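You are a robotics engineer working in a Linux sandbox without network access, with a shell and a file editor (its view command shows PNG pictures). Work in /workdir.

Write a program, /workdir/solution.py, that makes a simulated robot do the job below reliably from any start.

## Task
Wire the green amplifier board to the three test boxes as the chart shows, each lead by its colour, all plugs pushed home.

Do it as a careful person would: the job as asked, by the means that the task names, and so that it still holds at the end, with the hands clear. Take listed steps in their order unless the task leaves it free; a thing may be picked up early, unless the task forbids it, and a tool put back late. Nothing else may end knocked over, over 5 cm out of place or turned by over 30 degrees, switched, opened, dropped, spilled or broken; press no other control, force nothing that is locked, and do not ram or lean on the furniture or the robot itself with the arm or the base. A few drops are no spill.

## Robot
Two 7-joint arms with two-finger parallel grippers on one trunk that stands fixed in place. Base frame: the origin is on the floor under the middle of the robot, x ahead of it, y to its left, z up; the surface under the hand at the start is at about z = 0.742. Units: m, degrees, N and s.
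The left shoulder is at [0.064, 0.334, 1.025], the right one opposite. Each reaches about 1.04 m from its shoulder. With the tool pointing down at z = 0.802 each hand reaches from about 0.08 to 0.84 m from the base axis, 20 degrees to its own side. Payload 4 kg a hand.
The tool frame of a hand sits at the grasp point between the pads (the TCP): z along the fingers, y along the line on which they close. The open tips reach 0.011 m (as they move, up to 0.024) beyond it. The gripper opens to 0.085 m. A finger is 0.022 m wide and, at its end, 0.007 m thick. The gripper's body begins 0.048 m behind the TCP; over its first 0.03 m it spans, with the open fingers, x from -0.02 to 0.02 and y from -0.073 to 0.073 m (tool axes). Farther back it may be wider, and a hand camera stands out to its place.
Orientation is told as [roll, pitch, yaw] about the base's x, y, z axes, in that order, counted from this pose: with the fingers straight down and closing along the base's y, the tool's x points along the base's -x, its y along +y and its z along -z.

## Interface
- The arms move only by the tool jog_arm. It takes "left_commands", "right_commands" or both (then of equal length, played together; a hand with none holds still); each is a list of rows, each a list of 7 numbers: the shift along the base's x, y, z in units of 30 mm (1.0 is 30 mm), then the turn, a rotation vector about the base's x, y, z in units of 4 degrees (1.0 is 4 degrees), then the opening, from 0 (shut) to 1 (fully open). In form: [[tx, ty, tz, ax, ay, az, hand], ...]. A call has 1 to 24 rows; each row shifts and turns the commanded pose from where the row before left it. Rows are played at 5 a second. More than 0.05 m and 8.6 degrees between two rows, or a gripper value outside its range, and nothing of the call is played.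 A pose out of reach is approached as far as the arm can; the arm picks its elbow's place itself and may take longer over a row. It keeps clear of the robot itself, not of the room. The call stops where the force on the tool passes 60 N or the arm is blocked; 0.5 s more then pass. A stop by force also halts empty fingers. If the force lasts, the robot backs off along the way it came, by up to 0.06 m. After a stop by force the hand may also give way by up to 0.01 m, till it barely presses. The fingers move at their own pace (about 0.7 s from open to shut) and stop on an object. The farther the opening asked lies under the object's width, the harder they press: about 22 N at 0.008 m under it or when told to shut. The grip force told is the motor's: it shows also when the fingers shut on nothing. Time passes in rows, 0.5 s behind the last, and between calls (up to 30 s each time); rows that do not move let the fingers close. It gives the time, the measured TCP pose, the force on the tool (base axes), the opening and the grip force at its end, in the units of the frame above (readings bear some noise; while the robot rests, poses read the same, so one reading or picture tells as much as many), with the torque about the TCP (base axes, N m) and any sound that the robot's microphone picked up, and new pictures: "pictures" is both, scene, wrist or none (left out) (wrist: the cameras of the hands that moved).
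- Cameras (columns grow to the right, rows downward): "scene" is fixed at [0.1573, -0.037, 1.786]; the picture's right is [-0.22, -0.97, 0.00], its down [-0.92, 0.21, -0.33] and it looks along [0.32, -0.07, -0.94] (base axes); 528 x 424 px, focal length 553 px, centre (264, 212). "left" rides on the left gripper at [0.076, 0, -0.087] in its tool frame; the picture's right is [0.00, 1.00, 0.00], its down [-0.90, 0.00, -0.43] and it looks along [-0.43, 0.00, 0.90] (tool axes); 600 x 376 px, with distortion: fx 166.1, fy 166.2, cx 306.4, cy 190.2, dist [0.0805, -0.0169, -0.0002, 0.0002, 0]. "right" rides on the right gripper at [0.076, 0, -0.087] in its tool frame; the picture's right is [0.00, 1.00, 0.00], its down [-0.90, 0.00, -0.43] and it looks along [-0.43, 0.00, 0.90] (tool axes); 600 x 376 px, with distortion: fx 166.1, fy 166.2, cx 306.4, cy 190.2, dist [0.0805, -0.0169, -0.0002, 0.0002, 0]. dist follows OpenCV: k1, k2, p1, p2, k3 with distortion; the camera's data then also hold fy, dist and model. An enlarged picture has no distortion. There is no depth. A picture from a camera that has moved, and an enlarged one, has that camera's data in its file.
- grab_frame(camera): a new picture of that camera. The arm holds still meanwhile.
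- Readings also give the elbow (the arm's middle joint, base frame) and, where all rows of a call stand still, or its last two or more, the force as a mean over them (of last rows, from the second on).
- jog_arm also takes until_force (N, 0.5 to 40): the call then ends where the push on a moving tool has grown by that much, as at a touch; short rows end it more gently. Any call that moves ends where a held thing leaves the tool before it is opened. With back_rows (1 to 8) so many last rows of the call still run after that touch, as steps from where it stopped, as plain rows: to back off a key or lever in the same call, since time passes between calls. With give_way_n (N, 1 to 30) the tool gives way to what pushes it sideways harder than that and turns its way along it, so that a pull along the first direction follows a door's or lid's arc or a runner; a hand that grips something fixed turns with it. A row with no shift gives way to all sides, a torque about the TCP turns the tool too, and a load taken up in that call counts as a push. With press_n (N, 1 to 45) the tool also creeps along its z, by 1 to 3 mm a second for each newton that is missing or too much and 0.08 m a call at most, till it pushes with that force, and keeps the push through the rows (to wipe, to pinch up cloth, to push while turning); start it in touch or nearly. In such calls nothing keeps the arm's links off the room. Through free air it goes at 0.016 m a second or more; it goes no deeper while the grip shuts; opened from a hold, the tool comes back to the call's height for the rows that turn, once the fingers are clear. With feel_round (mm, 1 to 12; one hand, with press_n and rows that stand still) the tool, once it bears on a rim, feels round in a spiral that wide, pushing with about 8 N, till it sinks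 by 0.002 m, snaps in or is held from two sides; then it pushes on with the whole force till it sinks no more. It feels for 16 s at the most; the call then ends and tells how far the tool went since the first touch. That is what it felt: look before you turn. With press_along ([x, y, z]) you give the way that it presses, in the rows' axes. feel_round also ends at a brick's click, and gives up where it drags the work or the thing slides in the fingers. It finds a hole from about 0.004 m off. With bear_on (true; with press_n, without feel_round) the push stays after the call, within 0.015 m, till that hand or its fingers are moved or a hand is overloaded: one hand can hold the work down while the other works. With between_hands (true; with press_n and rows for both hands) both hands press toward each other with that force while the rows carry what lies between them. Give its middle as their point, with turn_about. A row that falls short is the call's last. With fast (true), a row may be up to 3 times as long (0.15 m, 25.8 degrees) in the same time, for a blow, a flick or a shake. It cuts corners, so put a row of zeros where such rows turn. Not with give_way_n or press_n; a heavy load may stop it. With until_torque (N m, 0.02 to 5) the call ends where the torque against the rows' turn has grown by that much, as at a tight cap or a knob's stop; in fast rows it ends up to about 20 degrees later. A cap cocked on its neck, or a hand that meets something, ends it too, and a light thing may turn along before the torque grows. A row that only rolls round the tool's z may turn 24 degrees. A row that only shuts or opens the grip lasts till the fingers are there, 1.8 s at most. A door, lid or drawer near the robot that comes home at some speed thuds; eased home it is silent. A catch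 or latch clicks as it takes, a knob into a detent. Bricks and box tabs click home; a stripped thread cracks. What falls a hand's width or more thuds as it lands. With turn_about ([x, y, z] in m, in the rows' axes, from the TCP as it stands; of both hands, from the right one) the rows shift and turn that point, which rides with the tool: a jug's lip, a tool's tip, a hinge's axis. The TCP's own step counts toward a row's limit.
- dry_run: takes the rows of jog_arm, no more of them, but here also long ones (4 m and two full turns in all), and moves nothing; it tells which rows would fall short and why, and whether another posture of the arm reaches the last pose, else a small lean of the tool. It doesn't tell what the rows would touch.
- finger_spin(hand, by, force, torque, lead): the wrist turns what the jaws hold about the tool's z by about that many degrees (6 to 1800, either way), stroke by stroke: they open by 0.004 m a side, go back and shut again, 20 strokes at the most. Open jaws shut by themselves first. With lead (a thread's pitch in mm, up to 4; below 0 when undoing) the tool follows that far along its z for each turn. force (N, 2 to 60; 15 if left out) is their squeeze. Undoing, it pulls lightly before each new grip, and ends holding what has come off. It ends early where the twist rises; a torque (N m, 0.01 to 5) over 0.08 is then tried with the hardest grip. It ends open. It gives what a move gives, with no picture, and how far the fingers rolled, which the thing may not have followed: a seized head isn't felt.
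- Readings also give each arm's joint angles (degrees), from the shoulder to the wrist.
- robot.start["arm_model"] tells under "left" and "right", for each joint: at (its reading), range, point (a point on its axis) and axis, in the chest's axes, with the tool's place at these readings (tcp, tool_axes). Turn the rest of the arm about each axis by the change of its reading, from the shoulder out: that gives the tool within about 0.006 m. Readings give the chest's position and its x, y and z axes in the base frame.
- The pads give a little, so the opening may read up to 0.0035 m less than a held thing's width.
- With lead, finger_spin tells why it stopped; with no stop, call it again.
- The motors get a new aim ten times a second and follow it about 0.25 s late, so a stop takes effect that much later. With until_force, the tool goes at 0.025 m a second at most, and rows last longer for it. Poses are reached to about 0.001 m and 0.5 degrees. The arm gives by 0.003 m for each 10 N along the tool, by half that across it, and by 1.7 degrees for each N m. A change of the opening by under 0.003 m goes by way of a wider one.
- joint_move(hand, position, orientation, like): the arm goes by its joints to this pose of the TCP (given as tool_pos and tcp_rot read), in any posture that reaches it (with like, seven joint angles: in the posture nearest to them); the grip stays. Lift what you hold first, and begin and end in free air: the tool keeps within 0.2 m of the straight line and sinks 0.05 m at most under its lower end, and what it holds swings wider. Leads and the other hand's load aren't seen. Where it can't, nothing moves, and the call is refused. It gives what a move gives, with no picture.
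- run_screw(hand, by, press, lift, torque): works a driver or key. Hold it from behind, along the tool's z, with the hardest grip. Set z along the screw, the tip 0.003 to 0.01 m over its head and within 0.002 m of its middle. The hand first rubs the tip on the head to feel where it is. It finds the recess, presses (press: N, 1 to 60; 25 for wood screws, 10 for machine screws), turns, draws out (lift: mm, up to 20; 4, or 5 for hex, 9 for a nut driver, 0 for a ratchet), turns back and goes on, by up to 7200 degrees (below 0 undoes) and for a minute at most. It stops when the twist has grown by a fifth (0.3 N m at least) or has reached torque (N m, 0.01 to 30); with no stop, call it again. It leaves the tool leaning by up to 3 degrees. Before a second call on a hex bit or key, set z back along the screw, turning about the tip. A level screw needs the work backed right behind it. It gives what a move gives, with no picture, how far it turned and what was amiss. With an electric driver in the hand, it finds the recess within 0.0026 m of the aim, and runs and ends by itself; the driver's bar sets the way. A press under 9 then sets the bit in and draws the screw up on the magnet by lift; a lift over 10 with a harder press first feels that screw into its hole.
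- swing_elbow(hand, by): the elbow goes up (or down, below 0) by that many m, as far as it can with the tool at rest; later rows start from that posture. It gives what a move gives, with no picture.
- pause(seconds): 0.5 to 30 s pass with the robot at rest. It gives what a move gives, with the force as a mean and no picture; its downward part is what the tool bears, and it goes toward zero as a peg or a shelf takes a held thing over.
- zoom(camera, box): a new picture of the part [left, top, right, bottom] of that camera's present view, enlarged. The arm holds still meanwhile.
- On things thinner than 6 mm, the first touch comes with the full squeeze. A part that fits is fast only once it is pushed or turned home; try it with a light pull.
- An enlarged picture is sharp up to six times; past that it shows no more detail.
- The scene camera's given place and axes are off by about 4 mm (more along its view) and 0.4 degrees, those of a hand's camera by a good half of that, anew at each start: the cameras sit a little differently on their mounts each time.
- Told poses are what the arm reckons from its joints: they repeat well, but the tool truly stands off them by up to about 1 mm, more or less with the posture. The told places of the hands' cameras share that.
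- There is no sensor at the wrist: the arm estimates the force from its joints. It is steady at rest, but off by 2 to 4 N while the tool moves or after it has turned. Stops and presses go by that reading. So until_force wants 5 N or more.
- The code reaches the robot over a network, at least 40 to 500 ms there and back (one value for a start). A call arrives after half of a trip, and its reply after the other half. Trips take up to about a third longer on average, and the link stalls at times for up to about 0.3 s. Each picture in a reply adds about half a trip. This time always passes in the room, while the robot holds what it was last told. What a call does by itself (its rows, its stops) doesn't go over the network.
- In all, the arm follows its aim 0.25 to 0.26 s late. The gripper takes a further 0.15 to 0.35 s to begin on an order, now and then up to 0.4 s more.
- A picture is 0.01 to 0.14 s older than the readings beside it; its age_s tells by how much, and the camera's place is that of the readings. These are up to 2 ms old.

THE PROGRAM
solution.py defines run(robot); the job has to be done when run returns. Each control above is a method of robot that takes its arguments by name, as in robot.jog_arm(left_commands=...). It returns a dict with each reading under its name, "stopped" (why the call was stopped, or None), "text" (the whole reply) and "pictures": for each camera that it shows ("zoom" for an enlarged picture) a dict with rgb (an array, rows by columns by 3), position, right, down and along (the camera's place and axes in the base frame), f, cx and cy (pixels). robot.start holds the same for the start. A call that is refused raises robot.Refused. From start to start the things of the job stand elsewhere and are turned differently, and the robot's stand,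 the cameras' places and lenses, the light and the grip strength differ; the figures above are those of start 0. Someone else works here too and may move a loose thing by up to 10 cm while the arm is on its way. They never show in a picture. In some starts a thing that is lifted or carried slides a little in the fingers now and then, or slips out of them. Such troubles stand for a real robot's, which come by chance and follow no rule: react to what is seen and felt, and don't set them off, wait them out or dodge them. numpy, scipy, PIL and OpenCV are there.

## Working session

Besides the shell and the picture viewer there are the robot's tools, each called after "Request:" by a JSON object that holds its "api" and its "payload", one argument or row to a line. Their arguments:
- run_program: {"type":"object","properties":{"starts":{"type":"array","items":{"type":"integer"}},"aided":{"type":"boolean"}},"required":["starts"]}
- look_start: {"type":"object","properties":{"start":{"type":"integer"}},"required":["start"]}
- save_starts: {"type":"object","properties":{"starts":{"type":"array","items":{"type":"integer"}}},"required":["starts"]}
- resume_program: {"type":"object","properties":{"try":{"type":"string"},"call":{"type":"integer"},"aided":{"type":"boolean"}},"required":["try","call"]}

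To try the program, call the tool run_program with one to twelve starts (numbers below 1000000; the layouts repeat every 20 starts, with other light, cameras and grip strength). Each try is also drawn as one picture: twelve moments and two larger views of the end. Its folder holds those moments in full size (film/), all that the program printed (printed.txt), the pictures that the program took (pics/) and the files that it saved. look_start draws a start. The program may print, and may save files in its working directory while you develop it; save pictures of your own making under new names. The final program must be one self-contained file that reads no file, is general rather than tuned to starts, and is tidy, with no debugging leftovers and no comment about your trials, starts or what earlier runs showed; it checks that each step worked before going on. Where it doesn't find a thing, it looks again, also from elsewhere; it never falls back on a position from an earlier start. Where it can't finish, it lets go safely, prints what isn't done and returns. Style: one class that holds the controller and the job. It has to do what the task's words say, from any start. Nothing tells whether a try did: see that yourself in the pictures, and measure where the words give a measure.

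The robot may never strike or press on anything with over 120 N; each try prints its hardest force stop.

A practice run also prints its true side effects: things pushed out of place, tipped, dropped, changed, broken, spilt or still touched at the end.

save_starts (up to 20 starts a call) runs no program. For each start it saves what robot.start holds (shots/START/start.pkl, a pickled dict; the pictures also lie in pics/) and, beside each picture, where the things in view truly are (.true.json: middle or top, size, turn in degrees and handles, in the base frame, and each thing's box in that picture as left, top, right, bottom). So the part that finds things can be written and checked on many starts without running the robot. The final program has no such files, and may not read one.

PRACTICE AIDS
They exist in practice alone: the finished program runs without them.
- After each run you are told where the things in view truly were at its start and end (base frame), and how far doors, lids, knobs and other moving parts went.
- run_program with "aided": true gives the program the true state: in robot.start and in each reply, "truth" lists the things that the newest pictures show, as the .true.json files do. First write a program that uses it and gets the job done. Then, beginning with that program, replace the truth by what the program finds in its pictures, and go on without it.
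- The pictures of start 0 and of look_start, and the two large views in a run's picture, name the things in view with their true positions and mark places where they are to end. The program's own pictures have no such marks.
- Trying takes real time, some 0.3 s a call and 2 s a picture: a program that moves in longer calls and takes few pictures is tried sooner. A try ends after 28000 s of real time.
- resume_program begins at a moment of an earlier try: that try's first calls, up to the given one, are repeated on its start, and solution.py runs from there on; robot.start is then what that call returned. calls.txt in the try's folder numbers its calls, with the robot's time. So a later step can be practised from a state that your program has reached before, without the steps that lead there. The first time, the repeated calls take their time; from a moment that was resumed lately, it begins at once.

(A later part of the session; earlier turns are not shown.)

```bash
cd /workdir && wc -l src/*.py dev.py t_kin.py && cat src/10_head.py src/20_motion.py src/25_places.py
```

```text
   50 src/10_head.py
  221 src/20_motion.py
   18 src/25_places.py
   68 src/30_camera.py
  115 src/40_survey.py
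   44 src/45_chart.py
  141 src/50_plugs.py
  118 src/60_pick.py
  143 src/70_take.py
  141 src/80_plug.py
   77 src/90_job.py
   87 dev.py
   96 t_kin.py
 1319 total
from collections import Counter, namedtuple

import cv2
import numpy as np
from scipy.optimize import least_squares, linear_sum_assignment
from scipy.spatial.transform import Rotation

HANDS = ("left", "right")
OTHER = {"left": "right", "right": "left"}
UP = np.array([0.0, 0.0, 1.0])
FINGERS_DOWN = np.diag([-1.0, 1.0, -1.0])

# Sizes of the things, m.
TABLE_Z = 0.742
BOARD_HEIGHT, BOX_HEIGHT = 0.035, 0.055
PITCH = 0.038
PIN, BODY, TAIL = 0.017, 0.030, 0.010
PIN_RADIUS, BODY_RADIUS, CABLE_RADIUS = 0.002, 0.00595, 0.0016

# The leads' colours, and how bright their lines on the chart are against its paper (red, green, blue).
COLOURS = ("red", "yellow", "black", "green", "blue", "white")
CHART_INKS = np.array([(0.91, 0.3, 0.29), (0.99, 0.85, 0.28), (0.26, 0.27, 0.28),
                       (0.26, 0.62, 0.37), (0.24, 0.41, 0.8), (1.0, 1.0, 1.0)])

# How the hands lean while they hold a plug upright, degrees.
LEAN = 35.0
SIDE = {"left": 1.0, "right": -1.0}

# A plug as it is seen: how well it fits, the middle of its body, and its axis from the pin to the cable.
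Plug = namedtuple("Plug", "score middle way")


class Wiring:
    def __init__(self, robot):
        self.robot = robot
        self.start = robot.start
        self.state = dict(robot.start)
        self.random = np.random.default_rng(0)
        self.opening = {hand: min(1.0, self.gap(hand) / 0.085) for hand in HANDS}
        self.chain = {hand: self.read_chain(hand) for hand in HANDS}
        self.mount = {hand: np.zeros(6) for hand in HANDS}  # how far each camera sits off its told place
        self.station = None  # middle and axes of the board's row of sockets
        self.wall_y = -0.47
        self.sockets = {}
        self.overview = []
        self.tried_grips = []
        self.holds = {hand: None for hand in HANDS}  # None, "across", "askew" or "upright"
        self.in_hand = {}  # the held plug's middle and axis in the tool frame
        self.snapped = False

    # ------------------------------------------------------------------ readings

    def pose(self, hand):
        turn = Rotation.from_euler("xyz", self.state[hand + "_tcp_rot"], degrees=True)
        return np.array(self.state[hand + "_tool_pos"]), turn.as_matrix() @ FINGERS_DOWN

    def joints(self, hand):
        return np.radians(self.state[hand + "_joint angles"])

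    def gap(self, hand):
        return self.state[hand + "_finger_gap"]

    def force(self, hand):
        return np.array(self.state[hand + "_contact_force"])

    def call(self, control, **arguments):
        reply = getattr(self.robot, control)(**arguments)
        self.state.update(reply)
        self.snapped |= "snap" in (reply.get("heard") or "")
        for hand in HANDS:
            if self.gap(hand) < 0.008:
                self.holds[hand] = None
        return reply

    # ------------------------------------------------------------------ arm model

    @staticmethod
    def attitude(heading, lean=0.0):
        """Tool axes with the fingers leaning toward `heading` and the camera on the near, lower side."""
        return Rotation.from_euler("yz", [-lean, heading], degrees=True).as_matrix() @ FINGERS_DOWN

    def read_chain(self, hand):
        model = self.state["arm_model"][hand]
        axes, origin = np.array(self.state["chest axes"]).T, np.array(self.state["chest position"])
        joint_axes = np.array(model["axis"]) @ axes.T
        joint_axes /= np.linalg.norm(joint_axes, axis=1, keepdims=True)
        cross = np.array([np.cross(np.eye(3), axis) for axis in joint_axes])
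        return dict(at=np.radians(model["at"]), range=np.radians(model["range"]), axes=joint_axes,
                    cross=cross, cross2=cross @ cross, points=np.array(model["point"]) @ axes.T + origin,
                    tcp=axes @ model["tcp"] + origin,
                    tool=Rotation.from_matrix(axes @ np.array(model["tool_axes"]).T).as_matrix())

    def forward(self, hand, q):
        """Tool position, tool axes, joint points and Jacobian at the joint angles q."""
        chain = self.chain[hand]
        change = (q - chain["at"])[:, None, None]
        turns = np.eye(3) + np.sin(change) * chain["cross"] + (1 - np.cos(change)) * chain["cross2"]
        turn, shift = np.eye(3), np.zeros(3)
        points, axes = np.empty((7, 3)), np.empty((7, 3))
        for i in range(7):
            points[i], axes[i] = turn @ chain["points"][i] + shift, turn @ chain["axes"][i]
            turn = turn @ turns[i]
            shift = points[i] - turn @ chain["points"][i]
        tcp = turn @ chain["tcp"] + shift
        return tcp, turn @ chain["tool"], points, np.vstack([np.cross(axes, tcp - points).T, axes.T])

    def inverse(self, hand, q, position, axes, steps=25):
        """The joint angles for a pose that lie nearest to q, or None."""
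        q = np.array(q, float)
        for _ in range(steps):
            tcp, tool, _, jacobian = self.forward(hand, q)
            error = np.r_[position - tcp, cv2.Rodrigues(axes @ tool.T)[0].ravel()]
            if np.abs(error).max() < 2e-4:
                return q
            step = jacobian.T @ np.linalg.solve(jacobian @ jacobian.T + 2e-5 * np.eye(6), error)
            q += step * min(1.0, 0.3 / np.abs(step).max())
        return None

    def spheres(self, hand, q):
        """Centres and radii of spheres that cover the arm."""
        tcp, tool, points, _ = self.forward(hand, q)
        links = np.vstack([np.linspace(points[1], points[3], 7), np.linspace(points[3], points[5], 6)[1:]])
        parts = np.array([[0, 0, -0.25, 0.048], [0, 0, -0.19, 0.048], [0, 0, -0.14, 0.048],
                          [-0.005, 0, -0.085, 0.048], [0.076, 0, -0.09, 0.025],
                          [0.06, 0.03, -0.14, 0.025], [0.06, -0.03, -0.14, 0.025],
                          [0, 0.035, -0.045, 0.03], [0, -0.035, -0.045, 0.03], [0, 0, 0, 0.022]])
        return (np.vstack([links, tcp + parts[:, :3] @ tool.T]),
                np.r_[np.full(len(links), 0.055), parts[:, 3]])

    def clearance(self, hand, q, other_q=None):
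        """Least distance of the arm from the side wall, the chart and the other arm."""
        centres, radii = self.spheres(hand, q)
        others, other_radii = self.spheres(OTHER[hand], self.joints(OTHER[hand]) if other_q is None else other_q)
        apart = np.linalg.norm(centres[:, None] - others, axis=2) - radii[:, None] - other_radii
        room = min((centres[:, 1] - radii).min() - self.wall_y, apart.min() - 0.015)
        if self.station is not None:
            local = self.to_station(centres)
            front = (0.25 - local[:, 0]) * 0.88 + (centres[:, 2] - TABLE_Z) * 0.47
            outside = np.maximum.reduce([front, np.abs(local[:, 1]) - 0.23, centres[:, 2] - TABLE_Z - 0.29])
            room = min(room, (outside - radii).min())
        return room

    def slack(self, hand, q):
        """Least distance of a joint from its limits, radians."""
        limits = self.chain[hand]["range"]
        return min((q - limits[:, 0]).min(), (limits[:, 1] - q).min())

    def discomfort(self, hand, q):
        """Low for a posture with the elbow up, the wrist bent, and room all round."""
        limits = self.chain[hand]["range"]
        near_limit = np.maximum(0, (0.5, 0.3, 0.5, 0.3, 0.5, 0.5, 0.5) - np.minimum(q - limits[:, 0], limits[:, 1] - q))
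        return (8 * (near_limit ** 2).sum() + 0.3 * q[2] ** 2 + max(0, 0.6 - q[5]) ** 2
                + 600 * max(0, 0.06 - self.clearance(hand, q)) ** 2)

    def postures(self, hand, position, axes):
        """The postures that reach a pose within the joints' limits, the most comfortable first."""
        wrist = position - 0.31 * axes[:, 2] - self.chain[hand]["points"][1]
        azimuth = np.arctan2(wrist[1], wrist[0]) * np.sign(self.chain[hand]["axes"][0, 2])
        seeds = [np.array([azimuth, 0.6, 0, 1.5, 0, 0.9, roll]) for roll in (0, 1.6, -1.6, 3.1)]
        seed = min(seeds, key=lambda q: -np.trace(self.forward(hand, q)[1].T @ axes))
        first = self.inverse(hand, seed, position, axes, 80)
        if first is None:
            return []
        family = [first]
        for sign in (1, -1):
            q, way = first, sign * np.eye(7)[2]
            for _ in range(18):
                null = np.linalg.svd(self.forward(hand, q)[3])[2][-1]
                way = null * np.sign(null @ way)
                q = self.inverse(hand, q + 0.22 * way, position, axes)
                if q is None:
                    break
                family.append(q)
        family += [q * [1, 1, 1, 1, 1, -1, 1] + [0, 0, 0, 0, np.pi, 0, np.pi] for q in family if q[5] < 0]
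        family = [(q + np.pi) % (2 * np.pi) - np.pi for q in family]
        family = [q for q in family if self.slack(hand, q) > 0.08]
        return sorted(family, key=lambda q: self.discomfort(hand, q))

    @staticmethod
    def between(start, end, count):
        """`count` evenly spaced poses after `start`, up to `end`."""
        turn = Rotation.from_matrix(end[1] @ start[1].T).as_rotvec()
        return [(start[0] + t * (end[0] - start[0]), Rotation.from_rotvec(t * turn).as_matrix() @ start[1])
                for t in np.arange(1, count + 1) / count]

    @staticmethod
    def rows_needed(start, end, step):
        angle = Rotation.from_matrix(end[1] @ start[1].T).magnitude()
        return int(max(1, np.ceil(np.linalg.norm(end[0] - start[0]) / step), np.ceil(angle / np.radians(7))))

    def follow(self, hand, q, end):
        """The posture in which a straight move from q to the pose `end` arrives, or None if it is unsafe."""
        start = self.forward(hand, q)[:2]
        least = min(0.005, self.clearance(hand, q) - 0.002)
        tightest = min(0.04, self.slack(hand, q) - 0.01)
        for position, axes in self.between(start, end, self.rows_needed(start, end, 0.03)):
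            q = self.inverse(hand, q, position, axes)
            if q is None or self.slack(hand, q) < tightest or self.clearance(hand, q) < least:
                return None
        return q

    def sweep_is_clear(self, hand, q, lowest):
        """Whether the arm can go by its joints from where it is to q, with the tool above `lowest`."""
        start = self.joints(hand)
        least = min(0.005, self.clearance(hand, start) - 0.002)
        return all(self.clearance(hand, on_way) >= least and self.forward(hand, on_way)[0][2] > lowest
                   for on_way in np.linspace(start, q, 16))

    # ------------------------------------------------------------------ moves

    def jog(self, goals, step=0.035, **options):
        """Move one or both hands straight to their goals, {hand: (position, axes)}. Returns whether they got there."""
        starts = {hand: self.pose(hand) for hand in goals}
        count = max(self.rows_needed(starts[hand], goals[hand], step) for hand in goals)
        rows = {}
        for hand, (position, axes) in goals.items():
            turn = Rotation.from_matrix(axes @ starts[hand][1].T).as_rotvec(degrees=True)
            row = np.r_[(position - starts[hand][0]) / 0.03, turn / 4] / count
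            rows[hand] = [[*row.tolist(), self.opening[hand]]] * count
        for first in range(0, count, 24):
            commands = {hand + "_commands": rows[hand][first:first + 24] for hand in goals}
            if self.call("jog_arm", **commands, **options)["stopped"]:
                return False
        return all(np.linalg.norm(self.pose(hand)[0] - goals[hand][0]) < 0.008 for hand in goals)

    def shift(self, hand, by, **options):
        position, axes = self.pose(hand)
        return self.jog({hand: (position + by, axes)}, **options)

    def rise(self, hand, height, **options):
        """Go straight up, if need be, till the tool is this high over the table."""
        missing = TABLE_Z + height - self.pose(hand)[0][2]
        return missing < 0.005 or self.shift(hand, missing * UP, **options)

    def steps(self, hand, shifts, **options):
        """Play the shifts as the rows of one call."""
        rows = [[*(np.array(shift) / 0.03).tolist(), 0, 0, 0, self.opening[hand]] for shift in shifts]
        self.call("jog_arm", **{hand + "_commands": rows}, **options)

    def swing(self, hand, position, axes, q):
        """Go by the joints to a pose, into the posture q."""
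        orientation = Rotation.from_matrix(axes @ FINGERS_DOWN).as_euler("xyz", degrees=True)
        try:
            reply = self.call("joint_move", hand=hand, position=position.tolist(),
                              orientation=orientation.tolist(), like=np.degrees(q).tolist())
        except self.robot.Refused:
            return False
        return not reply["stopped"]

    def travel(self, hand, position, axes, step=0.035):
        """Bring a hand through free air to a pose and into a good posture. Returns whether it is there."""
        position = np.array(position, float)
        lowest = min(position[2], self.pose(hand)[0][2]) - 0.04
        straight = self.follow(hand, self.joints(hand), (position, axes))
        worst = np.inf if straight is None else self.discomfort(hand, straight)
        if worst > 0.2:
            for q in self.postures(hand, position, axes)[:12]:
                if self.discomfort(hand, q) > worst - 0.12:
                    break
                if self.sweep_is_clear(hand, q, lowest) and self.swing(hand, position, axes, q):
                    return True
        return straight is not None and self.jog({hand: (position, axes)}, step)

    def grip(self, hand, width):
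        """Open or shut the fingers toward `width`; returns the gap they reach."""
        self.opening[hand] = float(np.clip(width / 0.085, 0, 1))
        if width > 0:
            self.holds[hand] = None
        self.steps(hand, np.zeros((1, 3)))
        return self.gap(hand)


    def azimuth(self, hand, position):
        """The direction from the hand's shoulder to a place, degrees."""
        offset = position - self.chain[hand]["points"][1]
        return np.degrees(np.arctan2(offset[1], offset[0]))

    def easy(self, hand, position, lean, roll=0):
        """An attitude at this place that keeps the wrist well within its range."""
        return self.attitude(self.azimuth(hand, position) + 33 + roll, lean)

    def park(self, hand):
        """Raise a hand to its own side, out of the other's way."""
        position = np.array([0.46, 0.38, 1.1] if hand == "left" else [0.44, self.wall_y + 0.16, 1.17])
        if np.linalg.norm(self.pose(hand)[0] - position) < 0.01:
            return True
        self.rise(hand, 0.19)
        return self.travel(hand, position, self.easy(hand, position, 15))
```

```bash
cd /workdir && cat src/30_camera.py src/40_survey.py src/45_chart.py
```

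```text
    # ------------------------------------------------------------------ cameras

    @staticmethod
    def project(picture, points):
        """Pixels of base-frame points."""
        offset = np.asarray(points) - picture["position"]
        depth = np.maximum(offset @ picture["along"], 1e-3)
        x, y = offset @ picture["right"] / depth, offset @ picture["down"] / depth
        if picture.get("dist") is not None:
            square = np.minimum(x * x + y * y, 4.0)
            scale = 1 + picture["dist"][0] * square + picture["dist"][1] * square ** 2
            x, y = x * scale, y * scale
        return np.stack([x * picture["f"] + picture["cx"], y * picture["f"] + picture["cy"]], axis=-1)

    def sample(self, picture, points, image=None):
        """What the picture shows at base-frame points (rows x columns x 3), and where it shows anything."""
        pixels = self.project(picture, points).astype(np.float32)
        height, width = picture["rgb"].shape[:2]
        inside = ((pixels >= 0) & (pixels <= (width - 1, height - 1))).all(axis=-1)
        image = picture["rgb"].astype(np.float32) if image is None else image
        return cv2.remap(image, pixels[..., 0], pixels[..., 1], cv2.INTER_LINEAR, None, cv2.BORDER_REPLICATE), inside

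    def camera(self, hand):
        """The hand camera's data at the hand's present pose."""
        first = self.start["pictures"][hand]
        turn = Rotation.from_euler("xyz", self.start[hand + "_tcp_rot"], degrees=True)
        position, axes = self.pose(hand)
        turn = axes @ (turn.as_matrix() @ FINGERS_DOWN).T
        view = dict(first, position=position + turn @ (first["position"] - self.start[hand + "_tool_pos"]))
        view.update({name: turn @ first[name] for name in ("right", "down", "along")})
        return view

    @staticmethod
    def remounted(picture, error):
        """The picture with its camera shifted and turned by `error`, given in the camera's axes."""
        axes = np.array([picture["right"], picture["down"], picture["along"]]).T
        right, down, along = (axes @ cv2.Rodrigues(error[3:])[0]).T
        return dict(picture, position=picture["position"] + axes @ error[:3], right=right, down=down, along=along)

    def look(self, hand, centre, reach):
        """An enlarged picture of the space within `reach` (m, along x, y, z) of the centre."""
        corners = centre + np.array(np.meshgrid(*[[-1, 1]] * 3)).reshape(3, -1).T * reach
        view = self.camera(hand)
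        pixels = self.project(view, corners)
        size = np.array(view["rgb"].shape[1::-1])
        low, high = np.clip(pixels.min(axis=0), 0, size), np.clip(pixels.max(axis=0), 0, size)
        half = size * np.clip(((high - low) / size).max(), 1 / 6, 0.75) / 2
        middle = np.clip((low + high) / 2, half, size - half)
        box = [int(round(value)) for value in (*(middle - half), *(middle + half))]
        return self.remounted(self.call("zoom", camera=hand, box=box)["pictures"]["zoom"], self.mount[hand])

    @staticmethod
    def grid(centre, half_x, half_y, cell):
        """Points of a level plane round the centre; rows run along x, columns along y."""
        xs = np.arange(-round(half_x / cell), round(half_x / cell) + 1) * cell
        ys = np.arange(-round(half_y / cell), round(half_y / cell) + 1) * cell
        x, y = np.meshgrid(xs, ys, indexing="ij")
        return np.asarray(centre) + np.stack([x, y, 0 * x], axis=-1)

    def to_station(self, points):
        """Base-frame points as (beyond the board's row of sockets, left of its middle)."""
        origin, axes = self.station
        return (np.asarray(points) - origin) @ axes[:, :2]

    def from_station(self, beyond, left, z):
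        origin, axes = self.station
        return np.r_[(origin + axes @ [beyond, left, 0])[:2], z]

    # ------------------------------------------------------------------ finding the sockets

    def find_board(self, picture):
        """Look for a row of six gold rings on green; returns (score, middle of the row, its turn)."""
        cell = 0.002
        points = self.grid((0.52, -0.08, TABLE_Z + BOARD_HEIGHT), 0.25, 0.36, cell)
        top, inside = self.sample(picture, points)
        red, green = np.log(top[..., 0] + 8), np.log(top[..., 1] + 8)
        disc = cv2.getStructuringElement(cv2.MORPH_ELLIPSE, (7, 7)).astype(np.float32)
        around = cv2.getStructuringElement(cv2.MORPH_ELLIPSE, (17, 17)).astype(np.float32)
        around[2:15, 2:15] *= 1 - cv2.getStructuringElement(cv2.MORPH_ELLIPSE, (13, 13))
        brighter = cv2.filter2D(red, -1, disc / disc.sum()) - cv2.filter2D(red, -1, around / around.sum())
        greener = cv2.filter2D(green - red, -1, around / around.sum())
        ring = np.clip(np.minimum(brighter, greener), 0, 0.6) * inside
        best = (0.0, None, 0.0)
        for turn in np.radians(np.arange(-20, 20.1, 1.0)):
            way = np.array([np.cos(turn), -np.sin(turn)]) * PITCH / cell
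            row = sum(cv2.warpAffine(ring, np.c_[np.eye(2), (i - 2.5) * way], ring.shape[::-1]) for i in range(6)) / 6
            peak = np.unravel_index(row.argmax(), row.shape)
            if row[peak] > best[0]:
                best = (row[peak], points[peak], turn)
        return best

    def ring_scores(self, picture, centre, reach, cell):
        """How well each point of a level patch fits the middle of a socket's ring and hole."""
        margin = round(0.011 / cell)
        points = self.grid(centre, reach[0] + margin * cell, reach[1] + margin * cell, cell)
        top, inside = self.sample(picture, points)
        top = cv2.GaussianBlur(np.sqrt(top), (0, 0), 0.0003 / cell)
        gx, gy = cv2.Sobel(top, cv2.CV_32F, 0, 1), cv2.Sobel(top, cv2.CV_32F, 1, 0)
        along, across = (gx * gx - gy * gy).sum(axis=2), 2 * (gx * gy).sum(axis=2)
        strength = (gx * gx + gy * gy).sum(axis=2) + (0.002 * 8 / 0.0003 * cell * 2) ** 2 * 150
        x, y = self.grid((0, 0, 0), margin * cell, margin * cell, cell).transpose(2, 0, 1)[:2]
        radius, angle = np.hypot(x, y), np.arctan2(y, x)
        ring = 0.0085 if centre[2] < TABLE_Z + (BOARD_HEIGHT + BOX_HEIGHT) / 2 else 0.0080
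        outer, inner = np.exp(-((radius - ring) / 0.0007) ** 2), np.exp(-((radius - 0.0025) / 0.0007) ** 2)
        weight = 0.6 * outer / outer.sum() + 0.4 * inner / inner.sum()
        score = (cv2.filter2D(along / strength * inside, -1, weight * np.cos(2 * angle))
                 + cv2.filter2D(across / strength * inside, -1, weight * np.sin(2 * angle)))
        return score[margin:-margin, margin:-margin], points[margin:-margin, margin:-margin]

    def find_ring(self, picture, centre, reach):
        """The middle of the socket within `reach` of the centre, at the centre's height, and its score."""
        score, points = self.ring_scores(picture, centre, (reach, reach), 0.0003)
        peak = np.maximum(score - 0.9 * score.max(), 0)
        if not peak.any():
            return centre, 0.0
        return (points * peak[..., None]).sum(axis=(0, 1)) / peak.sum(), float(score.max())

    def locate_station(self):
        """Find the board and with it the frame of the work place."""
        for x, y in ((0.52, -0.05), (0.45, 0.1), (0.5, -0.15), (0.6, 0.0)):
            if not self.travel("left", (x, y, 1.0), self.attitude(0, 12)):
                continue
            score, middle, turn = self.find_board(self.look("left", np.array([x + 0.03, y - 0.05, 0.78]), (0.17, 0.2, 0)))
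            if score > 0.35:
                self.station = (middle, Rotation.from_euler("z", turn).as_matrix())
                self.wall_y = middle[1] - 0.4
                return True
        return False

    def rings_in_view(self, picture):
        """The sockets that a picture shows, {(row, index): (point, score)}; the index counts from the left."""
        seen = {}
        for i in range(6):
            guess = self.from_station(0, (2.5 - i) * PITCH, TABLE_Z + BOARD_HEIGHT)
            seen["board", i] = self.find_ring(picture, guess, 0.012)
        for box in range(3):
            guess = self.from_station(0.072, (1 - box) * 0.095, TABLE_Z + BOX_HEIGHT)
            cell = 0.0006
            score, points = self.ring_scores(picture, guess, (0.03, 0.025 + PITCH / 2), cell)
            pair = cv2.dilate(score, np.ones((7, 3)))
            half = round(PITCH / 2 / cell)
            pair = pair[:, 2 * half:] + pair[:, :-2 * half]
            middle = points[:, half:-half][np.unravel_index(pair.argmax(), pair.shape)]
            for side in range(2):
                seen["box", 2 * box + side] = self.find_ring(picture, middle + (0, (0.5 - side) * PITCH, 0), 0.006)
        return {name: point for name, (point, score) in seen.items() if score > 0.55}

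    def survey(self):
        """Measure the twelve sockets from several sides, and with them how the hands' cameras sit on their mounts."""
        middle = self.from_station(0.035, 0, TABLE_Z + 0.045)
        sights = []
        for hand in HANDS:
            self.park(OTHER[hand])
            for roll, lean, ahead, height in ((33, LEAN, 0.0, 0.14), (33, 0, 0.03, 0.17), (115, 0, 0.05, 0.17),
                                              (200, 0, 0.04, 0.15), (60, 20, 0.01, 0.19)):
                axes = self.attitude(self.azimuth(hand, middle) + roll, lean)
                if self.travel(hand, middle + height * UP - ahead * self.unit(axes[:, 0] * (1, 1, 0)), axes):
                    picture = self.look(hand, middle, (0.05, 0.135, 0))
                    sights += [(hand, picture, *ring) for ring in self.rings_in_view(picture).items()]
        names = sorted({sight[2] for sight in sights})
        if len(names) < 12:
            return False
        first = np.array([np.median([sight[3] for sight in sights if sight[2] == name], axis=0) for name in names])
        leeway = np.tile([0.0025] * 3 + [0.004] * 3, 2)

        def places(values):
            return first + np.c_[values[14:].reshape(12, 2), np.repeat(values[12:14], 6)]

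        def misfits(values):
            points, errors = places(values), [values[:12] / leeway, values[12:14] / 0.001]
            for hand, picture, name, point in sights:
                view = self.remounted(picture, values[6 * HANDS.index(hand):][:6])
                pixels = self.project(view, points[names.index(name)]) - self.project(picture, point)
                errors.append(pixels * np.linalg.norm(point - picture["position"]) / picture["f"] / 0.0012)
            return np.concatenate(errors)

        values = least_squares(misfits, np.zeros(38), loss="soft_l1", x_scale=0.001, max_nfev=15).x
        self.note("calibration", values[:14] * 1000, len(sights), np.percentile(np.abs(misfits(values)[14:]) * 1.2, [50, 90, 100]))
        for hand, error in zip(HANDS, values[:12].reshape(2, 6)):
            self.mount[hand] = self.mount[hand] + error
        self.sockets = dict(zip(names, places(values)))
        return True

    # ------------------------------------------------------------------ reading the chart

    def wiring_in_view(self, picture):
        """The leads that a picture of the chart shows, as (colour, board index, box index), or None."""
        green = cv2.morphologyEx((self.likeness(picture, "green") > 0.5).astype(np.uint8), cv2.MORPH_OPEN, np.ones((9, 9)))
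        contours = cv2.findContours(green, cv2.RETR_EXTERNAL, cv2.CHAIN_APPROX_NONE)[0]
        for contour in sorted(contours, key=cv2.contourArea, reverse=True)[:2]:
            edge = contour[:, 0].astype(np.float32)
            corners = np.float32([edge[np.argmax(edge @ way)] for way in ((1, -1), (-1, -1), (-1, 1), (1, 1))])
            warp = cv2.getPerspectiveTransform(np.float32([(-0.5, 0), (0.5, 0), (0.5, 1), (-0.5, 1)]), corners)
            image = cv2.medianBlur(picture["rgb"], 3).astype(np.float32) + 6

            def tones(places):
                pixels = cv2.perspectiveTransform(np.float32([places]), warp)
                return np.log(cv2.remap(image, pixels, None, cv2.INTER_LINEAR, None, cv2.BORDER_REPLICATE)[0])

            paper = np.median(tones([(u, v) for u in (-0.54, 0.54) for v in (0.2, 0.5, 0.8)]), axis=0)

            def unlikeness(places):
                errors = (tones(places) - paper)[:, None] - np.log(CHART_INKS)
                return np.linalg.norm(errors - 0.4 * errors.mean(axis=2, keepdims=True), axis=2)

            board = np.array([((i - 2.5) * 0.153, 0.78) for i in range(6)])
            boxes = np.array([((i // 2 - 1) * 0.368 + (i % 2 - 0.5) * 0.153, 1.42) for i in range(6)])
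            ends = list(zip(*(linear_sum_assignment(unlikeness(dots).T)[1] for dots in (board, boxes))))
            drawn = [np.any([unlikeness(np.linspace(board[start], boxes[end], 30) + (aside, 0)).argmin(axis=1) == ink
                             for aside in (-0.008, -0.004, 0, 0.004, 0.008)], axis=0).mean()
                     for ink, (start, end) in enumerate(ends)]
            self.note("chart", drawn)
            if min(drawn) > 0.6:
                return [(colour, int(start), int(end)) for colour, (start, end) in zip(COLOURS, ends)]
        return None

    def read_chart(self):
        """Look at the chart that stands behind the boxes; returns its leads from left to right, or None."""
        self.park("right")
        for beyond, left, height, widen in ((0.08, 0.02, 0.3, 1), (0.05, 0.06, 0.33, 1.3), (0.06, -0.03, 0.27, 1.3), (0, 0, 0.33, 1.7)):
            if self.travel("left", self.from_station(beyond, left, TABLE_Z + height), self.attitude(0, LEAN)):
                picture = self.look("left", self.from_station(0.315, 0, TABLE_Z + 0.1), widen * np.array([0.045, 0.2, 0.085]))
                leads = self.wiring_in_view(picture)
                if leads:
                    return sorted(leads, key=lambda lead: lead[2])
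        return None
```

```bash
cd /workdir && cat src/50_plugs.py src/60_pick.py
```

```text
    # ------------------------------------------------------------------ finding plugs

    @staticmethod
    def unit(vectors):
        return vectors / np.linalg.norm(vectors, axis=-1, keepdims=True)

    @staticmethod
    def likeness(picture, colour):
        """For each pixel, from 0 to 1, how well it suits a lead of this colour."""
        image = np.log(cv2.GaussianBlur(picture["rgb"].astype(np.float32), (0, 0), 1.0) + 6)
        red, green, blue = image.transpose(2, 0, 1)
        brightest, darkest = image.max(axis=2), image.min(axis=2)
        light = brightest - np.percentile(brightest, 85)
        tint = brightest - darkest
        margin = {"red": (red - np.maximum(green, blue) - 0.45) / 0.25,
                  "yellow": (np.minimum(red, green) - blue - 0.45) / 0.3,
                  "green": (green - np.maximum(red, blue) - 0.18) / 0.17,
                  "blue": (blue - np.maximum(red, green) - 0.22) / 0.18,
                  "black": np.minimum((-light - 0.55) / 0.3, (0.55 - tint) / 0.2),
                  "white": np.minimum((light + 0.9) / 0.3, (0.3 - tint) / 0.1)}[colour]
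        return np.clip(margin, 0, 1)

    @staticmethod
    def gradients(image, blur):
        """Products xx, xy and yy of the colour gradient, scaled so that they don't depend on the blur."""
        smooth = cv2.GaussianBlur(np.sqrt(image.astype(np.float32)), (0, 0), blur)
        gx, gy = (cv2.Sobel(smooth, cv2.CV_32F, *order, scale=blur / 8) for order in ((1, 0), (0, 1)))
        return np.dstack([(gx * gx).sum(axis=2), (gx * gy).sum(axis=2), (gy * gy).sum(axis=2)])

    @staticmethod
    def outline(gripped=False):
        """Short strokes on a plug's outline, as (along the axis, to the side, toward the eye) from its middle."""
        tip, front, back = -BODY / 2 - PIN, -BODY / 2, BODY / 2
        around = np.radians(np.linspace(-65, 65, 17))
        arc = np.c_[0 * around, np.sin(around), np.cos(around)]
        lines = [(tip, 0, 0) + 0.0009 * arc[2::4], (front, 0, 0) + BODY_RADIUS * arc,
                 (back - 0.0004, 0, 0) + BODY_RADIUS * arc[::4]]
        flanks = (((tip + 0.0003, 0.001), (tip + 0.0025, PIN_RADIUS), 2),
                  ((tip + 0.003, PIN_RADIUS), (front - 0.005, PIN_RADIUS), 5),
                  ((front + 0.001, BODY_RADIUS), (front + 0.007 if gripped else back - 0.001, BODY_RADIUS), 9),
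                  ((back + 0.003, 0.00355), (back + TAIL, 0.0025), 6),
                  ((back + TAIL + 0.001, CABLE_RADIUS), (back + TAIL + 0.007, CABLE_RADIUS), 3))
        lines += [np.linspace((*start, 0), (*end, 0), count) * (1, side, 1)
                  for start, end, count in flanks for side in (-1, 1)]
        return np.concatenate([np.stack([line[:-1], line[1:]], axis=1) for line in lines])

    def plug_scores(self, picture, gradients, likeness, strokes, middles, ways, faint):
        """How well plugs at these poses fit a picture; edges count fully when they are well above `faint`."""
        side = self.unit(np.cross(ways, picture["position"] - middles))
        frames = np.stack([ways, side, np.cross(side, ways)], axis=1)
        ends = middles[:, None, None] + strokes @ frames[:, None]
        dx, dy = self.unit(np.diff(self.project(picture, ends), axis=2)[:, :, 0] + 1e-9).transpose(2, 0, 1)
        products, inside = self.sample(picture, ends.mean(axis=2), gradients)
        xx, xy, yy = products.transpose(2, 0, 1)
        across = np.sqrt(np.maximum(xx * dy * dy - 2 * xy * dx * dy + yy * dx * dx, 0))
        along = np.sqrt(np.maximum(xx * dx * dx + 2 * xy * dx * dy + yy * dy * dy, 0))
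        shape = (inside * (across - along) / (across + along + faint)).mean(axis=1)
        within = [(s, y, 0.005) for s in (-0.012, -0.004, 0.004, 0.011) for y in (-0.003, 0, 0.003)]
        within += [(s, 0, 0.002) for s in (0.019, 0.023, 0.028)]
        beside = [(s, y * sign, 0) for s, y in ((-0.022, 0.005), (-0.028, 0.005), (0.022, 0.006), (0.029, 0.005))
                  for sign in (-1, 1)]
        skin, backdrop = (self.sample(picture, middles[:, None] + np.array(spots) @ frames, likeness)[0].mean(axis=1)
                          for spots in (within, beside))
        return shape * skin * (1 - 0.25 * backdrop)

    def fit_plug(self, pictures, colour, guess, shift, turn, gripped=False):
        """The pose near the guess that best fits all pictures. The rows of `shift` and `turn` span its leeway."""
        strokes = self.outline(gripped)
        likeness = [self.likeness(picture, colour) for picture in pictures]
        scales = [picture["f"] / np.linalg.norm(guess.middle - picture["position"]) for picture in pictures]
        leeway = np.block([[np.array(shift), np.zeros((len(shift), 3))], [np.zeros((len(turn), 3)), np.array(turn)]])
        mean, spread = np.zeros(len(leeway)), np.eye(len(leeway))

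        def rate(steps, faint):
            poses = np.r_[guess.middle, guess.way] + steps @ leeway
            middles, ways = poses[:, :3], self.unit(poses[:, 3:])
            scores = np.mean([self.plug_scores(*view, strokes, middles, ways, faint)
                              for view in zip(pictures, gradients, likeness)], axis=0)
            return scores, middles, ways

        for blur, faint, rounds in ((0.0009, 0.6, 7), (0.0002, 1.5, 12)):
            gradients = [self.gradients(picture["rgb"], max(1.0, blur * scale)) for picture, scale in zip(pictures, scales)]
            for _ in range(rounds):
                steps = self.random.multivariate_normal(mean, spread, 300)
                best = steps[np.argsort(0.001 * (steps ** 2).sum(axis=1) - rate(steps, faint)[0])[:30]]
                spread = 0.25 * spread + 0.75 * (best - mean).T @ (best - mean) / len(best)
                mean = best.mean(axis=0)
            spread = 2 * spread
        return Plug(*(values[0] for values in rate(mean[None], 0.25)))

    def scan_plugs(self, picture, colour, points, turns, count):
        """Rough poses of plugs that lie in a plane, given as a 1 mm grid, turned from its first axis by `turns`."""
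        flat, inside = self.sample(picture, points)
        likeness = self.sample(picture, points, self.likeness(picture, colour))[0] * inside
        if likeness.sum() < 100:
            return []
        xx, xy, yy = self.gradients(flat, 1.0).transpose(2, 0, 1)
        edges = [cv2.GaussianBlur(part * inside / (xx + yy + 0.1), (0, 0), 0.6) for part in (yy - xx, 2 * xy)]
        strokes = self.outline()[..., :2] * 1000
        body = np.array([[s, y] for s in range(-12, 13) for y in range(-4, 5)])
        scores = []
        for turn in turns:
            rotation = np.array([[np.cos(turn), np.sin(turn)], [-np.sin(turn), np.cos(turn)]])
            steps = np.diff(strokes @ rotation, axis=1)[:, 0]
            angles = 2 * np.arctan2(steps[:, 1], steps[:, 0])
            kernels = np.zeros((3, 71, 71), np.float32)
            for kernel, places, weights in zip(kernels, (strokes.mean(axis=1),) * 2 + (body,),
                                               (-np.cos(angles), -np.sin(angles), 1.0)):
                np.add.at(kernel, tuple(np.round(places @ rotation + 35).astype(int).T), weights / len(places))
            first, second, skin = (cv2.filter2D(image, -1, kernel) for image, kernel in zip(edges + [likeness], kernels))
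            scores.append((first + second) * skin)
        score, best_turn = np.max(scores, axis=0), np.array(turns)[np.argmax(scores, axis=0)]
        peaks = np.argwhere((score == cv2.dilate(score, np.ones((11, 11)))) & (score > 0.12))
        axes = self.unit(np.array([points[1, 0] - points[0, 0], points[0, 1] - points[0, 0]]))
        plugs = [Plug(score[i, j], points[i, j], [np.cos(best_turn[i, j]), np.sin(best_turn[i, j])] @ axes) for i, j in peaks]
        return sorted(plugs, key=lambda plug: -plug.score)[:count]

    def lying_plugs(self, picture, colour, centre, reach):
        """The plugs of a colour that lie level within `reach` (x, y) of the centre, at its height; best first."""
        points = self.grid(centre, reach[0] + 0.03, reach[1] + 0.03, 0.001)
        plugs = []
        for guess in self.scan_plugs(picture, colour, points, np.radians(np.arange(0, 360, 7.5)), 4):
            plug = max((self.fit_plug([picture], colour, guess._replace(way=sign * guess.way), np.eye(3)[:2] * 0.002,
                                      [np.cross(UP, guess.way) * 0.08]) for sign in (1, -1)), key=lambda p: p.score)
            if plug.score > 0.38 and all(np.linalg.norm(plug.middle - known.middle) > 0.009 for known in plugs):
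                plugs.append(plug)
        return sorted(plugs, key=lambda plug: -plug.score)

    def upright_guesses(self, picture, colour, centre, reach):
        """Rough poses of plugs that hang, pin down, within `reach` of the centre; best first."""
        away = self.unit((centre - picture["position"]) * (1, 1, 0))
        side = np.cross(UP, away)
        flat = self.grid((0, 0, 0), reach + 0.03, reach + 0.01, 0.001)
        ray = centre - picture["position"]
        steps = round(reach / np.linalg.norm(ray) / 0.15)
        guesses = []
        for scale in 1.13 ** np.arange(-steps, steps + 1):
            points = picture["position"] + scale * ray + flat[..., :1] * UP + flat[..., 1:2] * side
            guesses += self.scan_plugs(picture, colour, points, np.radians(np.arange(-42, 43, 6)), 3)
        return sorted(guesses, key=lambda plug: -plug.score)[:4]

    # ------------------------------------------------------------------ picking a lead up

    def look_over(self, hand, turn):
        """Take pictures of the hand's side of the table; each turn takes them from another place."""
        beyond, left = [(-0.06, 0.2), (-0.1, 0.26), (0.02, 0.14), (0.08, 0.22)][turn]
        position = self.from_station(beyond, SIDE[hand] * left, TABLE_Z + 0.27)
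        self.park(OTHER[hand])
        if self.travel(hand, position, self.easy(hand, position, 10)):
            for left in (0.3, 0.0) if hand == "left" else (-0.26,):
                for beyond in (-0.11, 0.11):
                    centre = self.from_station(beyond, left, TABLE_Z + BODY_RADIUS)
                    self.overview.append((self.look(hand, centre, (0.13, 0.17, 0)), centre))

    def level(self, point):
        """How high over the table a thing lies at this place."""
        beyond, left = self.to_station(point)
        if abs(left) < 0.125 and -0.085 < beyond < 0.025:
            return BOARD_HEIGHT
        return BOX_HEIGHT if abs(left) < 0.135 and 0.045 < beyond < 0.155 else 0.0

    def spot_lead(self, colour):
        """Roughly where a plug of this colour lies, or None. Looks anew if the overview shows none."""
        for turn in range(4):
            if not self.overview:
                for hand in HANDS:
                    self.look_over(hand, turn)
            for height in (0.0, BOARD_HEIGHT, BOX_HEIGHT):
                plugs = [plug for picture, centre in self.overview if height == 0 or abs(self.to_station(centre)[1]) < 0.1
                         for plug in self.lying_plugs(picture, colour, centre + height * UP, (0.11, 0.15))
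                         if self.level(plug.middle) == height and self.to_station(plug.middle)[0] < 0.22]
                if plugs:
                    return max(plugs, key=lambda plug: plug.score - 0.1 * self.times_tried(plug.middle, 0.06))
            self.overview = []
        return None

    def times_tried(self, point, within):
        return sum(np.linalg.norm(point - tried) < within for tried in self.tried_grips)

    def crowding(self, picture, plug, along):
        """What speaks against gripping a lying plug at `along` from its middle."""
        side = np.cross(UP, plug.way)
        flat = self.grid((along, 0, 0), 0.012, 0.025, 0.001)
        points = plug.middle + flat[..., :1] * plug.way + flat[..., 1:2] * side
        shares = [self.sample(picture, points, self.likeness(picture, colour))[0] for colour in COLOURS]
        taken = np.max([share - np.percentile(share, 30) for share in shares], axis=0)
        under_fingers = max(taken[:, 7:18].mean(), taken[:, -18:-7].mean())
        spot = plug.middle + along * plug.way
        beyond, left = self.to_station(spot)
        room = min(np.hypot(max(0, abs(left) - 0.135), max(0, -0.085 - beyond)), left + 0.39, 0.46 - left)
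        return (under_fingers + 3 * max(0, 0.07 - room) + 4 * abs(along) - 0.3 * plug.score
                + 0.2 * self.times_tried(spot, 0.004) + 0.1 * self.times_tried(spot, 0.015))

    def pick_attitude(self, hand, position, way):
        """Fingers down across a plug, rolled and tipped so that the arm can take it and lift it."""
        heading = np.degrees(np.arctan2(way[1], way[0]))

        def effort(axes):
            for q in self.postures(hand, position, axes)[:1]:
                ends = [self.follow(hand, q, (position + rise * UP, axes)) for rise in (-0.055, 0.25)]
                if all(end is not None for end in ends):
                    return (sum(self.discomfort(hand, end) for end in ends) + 10 * (1 + axes[2, 2])
                            + 0.15 * np.abs(q - self.joints(hand)).max())
            return np.inf

        return min((self.attitude(heading + roll, lean) for roll in (0, 180) for lean in (0, -10, 10)), key=effort)

    def pick(self, colour):
        """Find the lead, take it across one of its plugs and lift it clear. Returns whether a hand has it."""
        rough = self.spot_lead(colour)
        if rough is None:
            return False
        hand = "left" if self.to_station(rough.middle)[1] > 0 else "right"
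        self.park(OTHER[hand])
        self.opening[hand] = 0.019 / 0.085
        position = rough.middle + 0.16 * UP
        position[1] = max(position[1], self.wall_y + 0.13)
        if not self.travel(hand, position, self.easy(hand, position, 0)):
            self.tried_grips.append(rough.middle)
            return False
        picture = self.look(hand, rough.middle, (0.075, 0.075, 0))
        grips = [(plug, along) for plug in self.lying_plugs(picture, colour, rough.middle, (0.06, 0.06))
                 for along in (0, -0.005, 0.005, -0.01, 0.01, -0.015, 0.015)]
        if not grips:
            self.tried_grips.append(rough.middle)
            self.overview = []
            return False
        plug, along = min(grips, key=lambda grip: self.crowding(picture, *grip))
        self.tried_grips.append(plug.middle + along * plug.way)
        if not self.take_lying(hand, colour, plug, along):
            return False
        self.tried_grips = []
        if not (self.shift(hand, 0.06 * UP, step=0.012) and self.rise(hand, 0.34, step=0.025)):
            return False
        position, axes = self.pose(hand)
        return self.travel(hand, (np.clip(position[0], 0.42, 0.58), max(position[1], self.wall_y + 0.15), TABLE_Z + 0.48), axes)

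    def take_lying(self, hand, colour, plug, along):
        """Come down over a lying plug, look at it once more, and grip it at `along` from its middle."""
        above = plug.middle + along * plug.way + 0.075 * UP
        axes = self.pick_attitude(hand, above, plug.way)
        if not (self.travel(hand, above + 0.07 * UP, axes) and self.jog({hand: (above, axes)})):
            return False
        again = self.lying_plugs(self.look(hand, plug.middle, (0.04, 0.04, 0)), colour, plug.middle, (0.015, 0.015))
        again = [seen for seen in again if np.linalg.norm(seen.middle - plug.middle) < 0.008 and seen.way @ plug.way > 0.98]
        if not again:
            return False
        plug = again[0]
        goal = plug.middle + along * plug.way - 0.0205 * axes[:, 2] + 0.008 * abs(axes[2, 0]) * UP
        self.jog({hand: (goal + 0.02 * UP, axes)}, 0.01, until_force=10)
        self.jog({hand: (goal, axes)}, 0.005, until_force=8)
        if self.pose(hand)[0][2] > goal[2] + 0.002:
            return False
        if not 0.009 < self.grip(hand, 0) < 0.0135:
            self.grip(hand, 0.019)
            return False
        self.holds[hand], self.in_hand[hand] = "across", (axes.T @ (plug.middle - goal), axes.T @ plug.way)
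        return True
```

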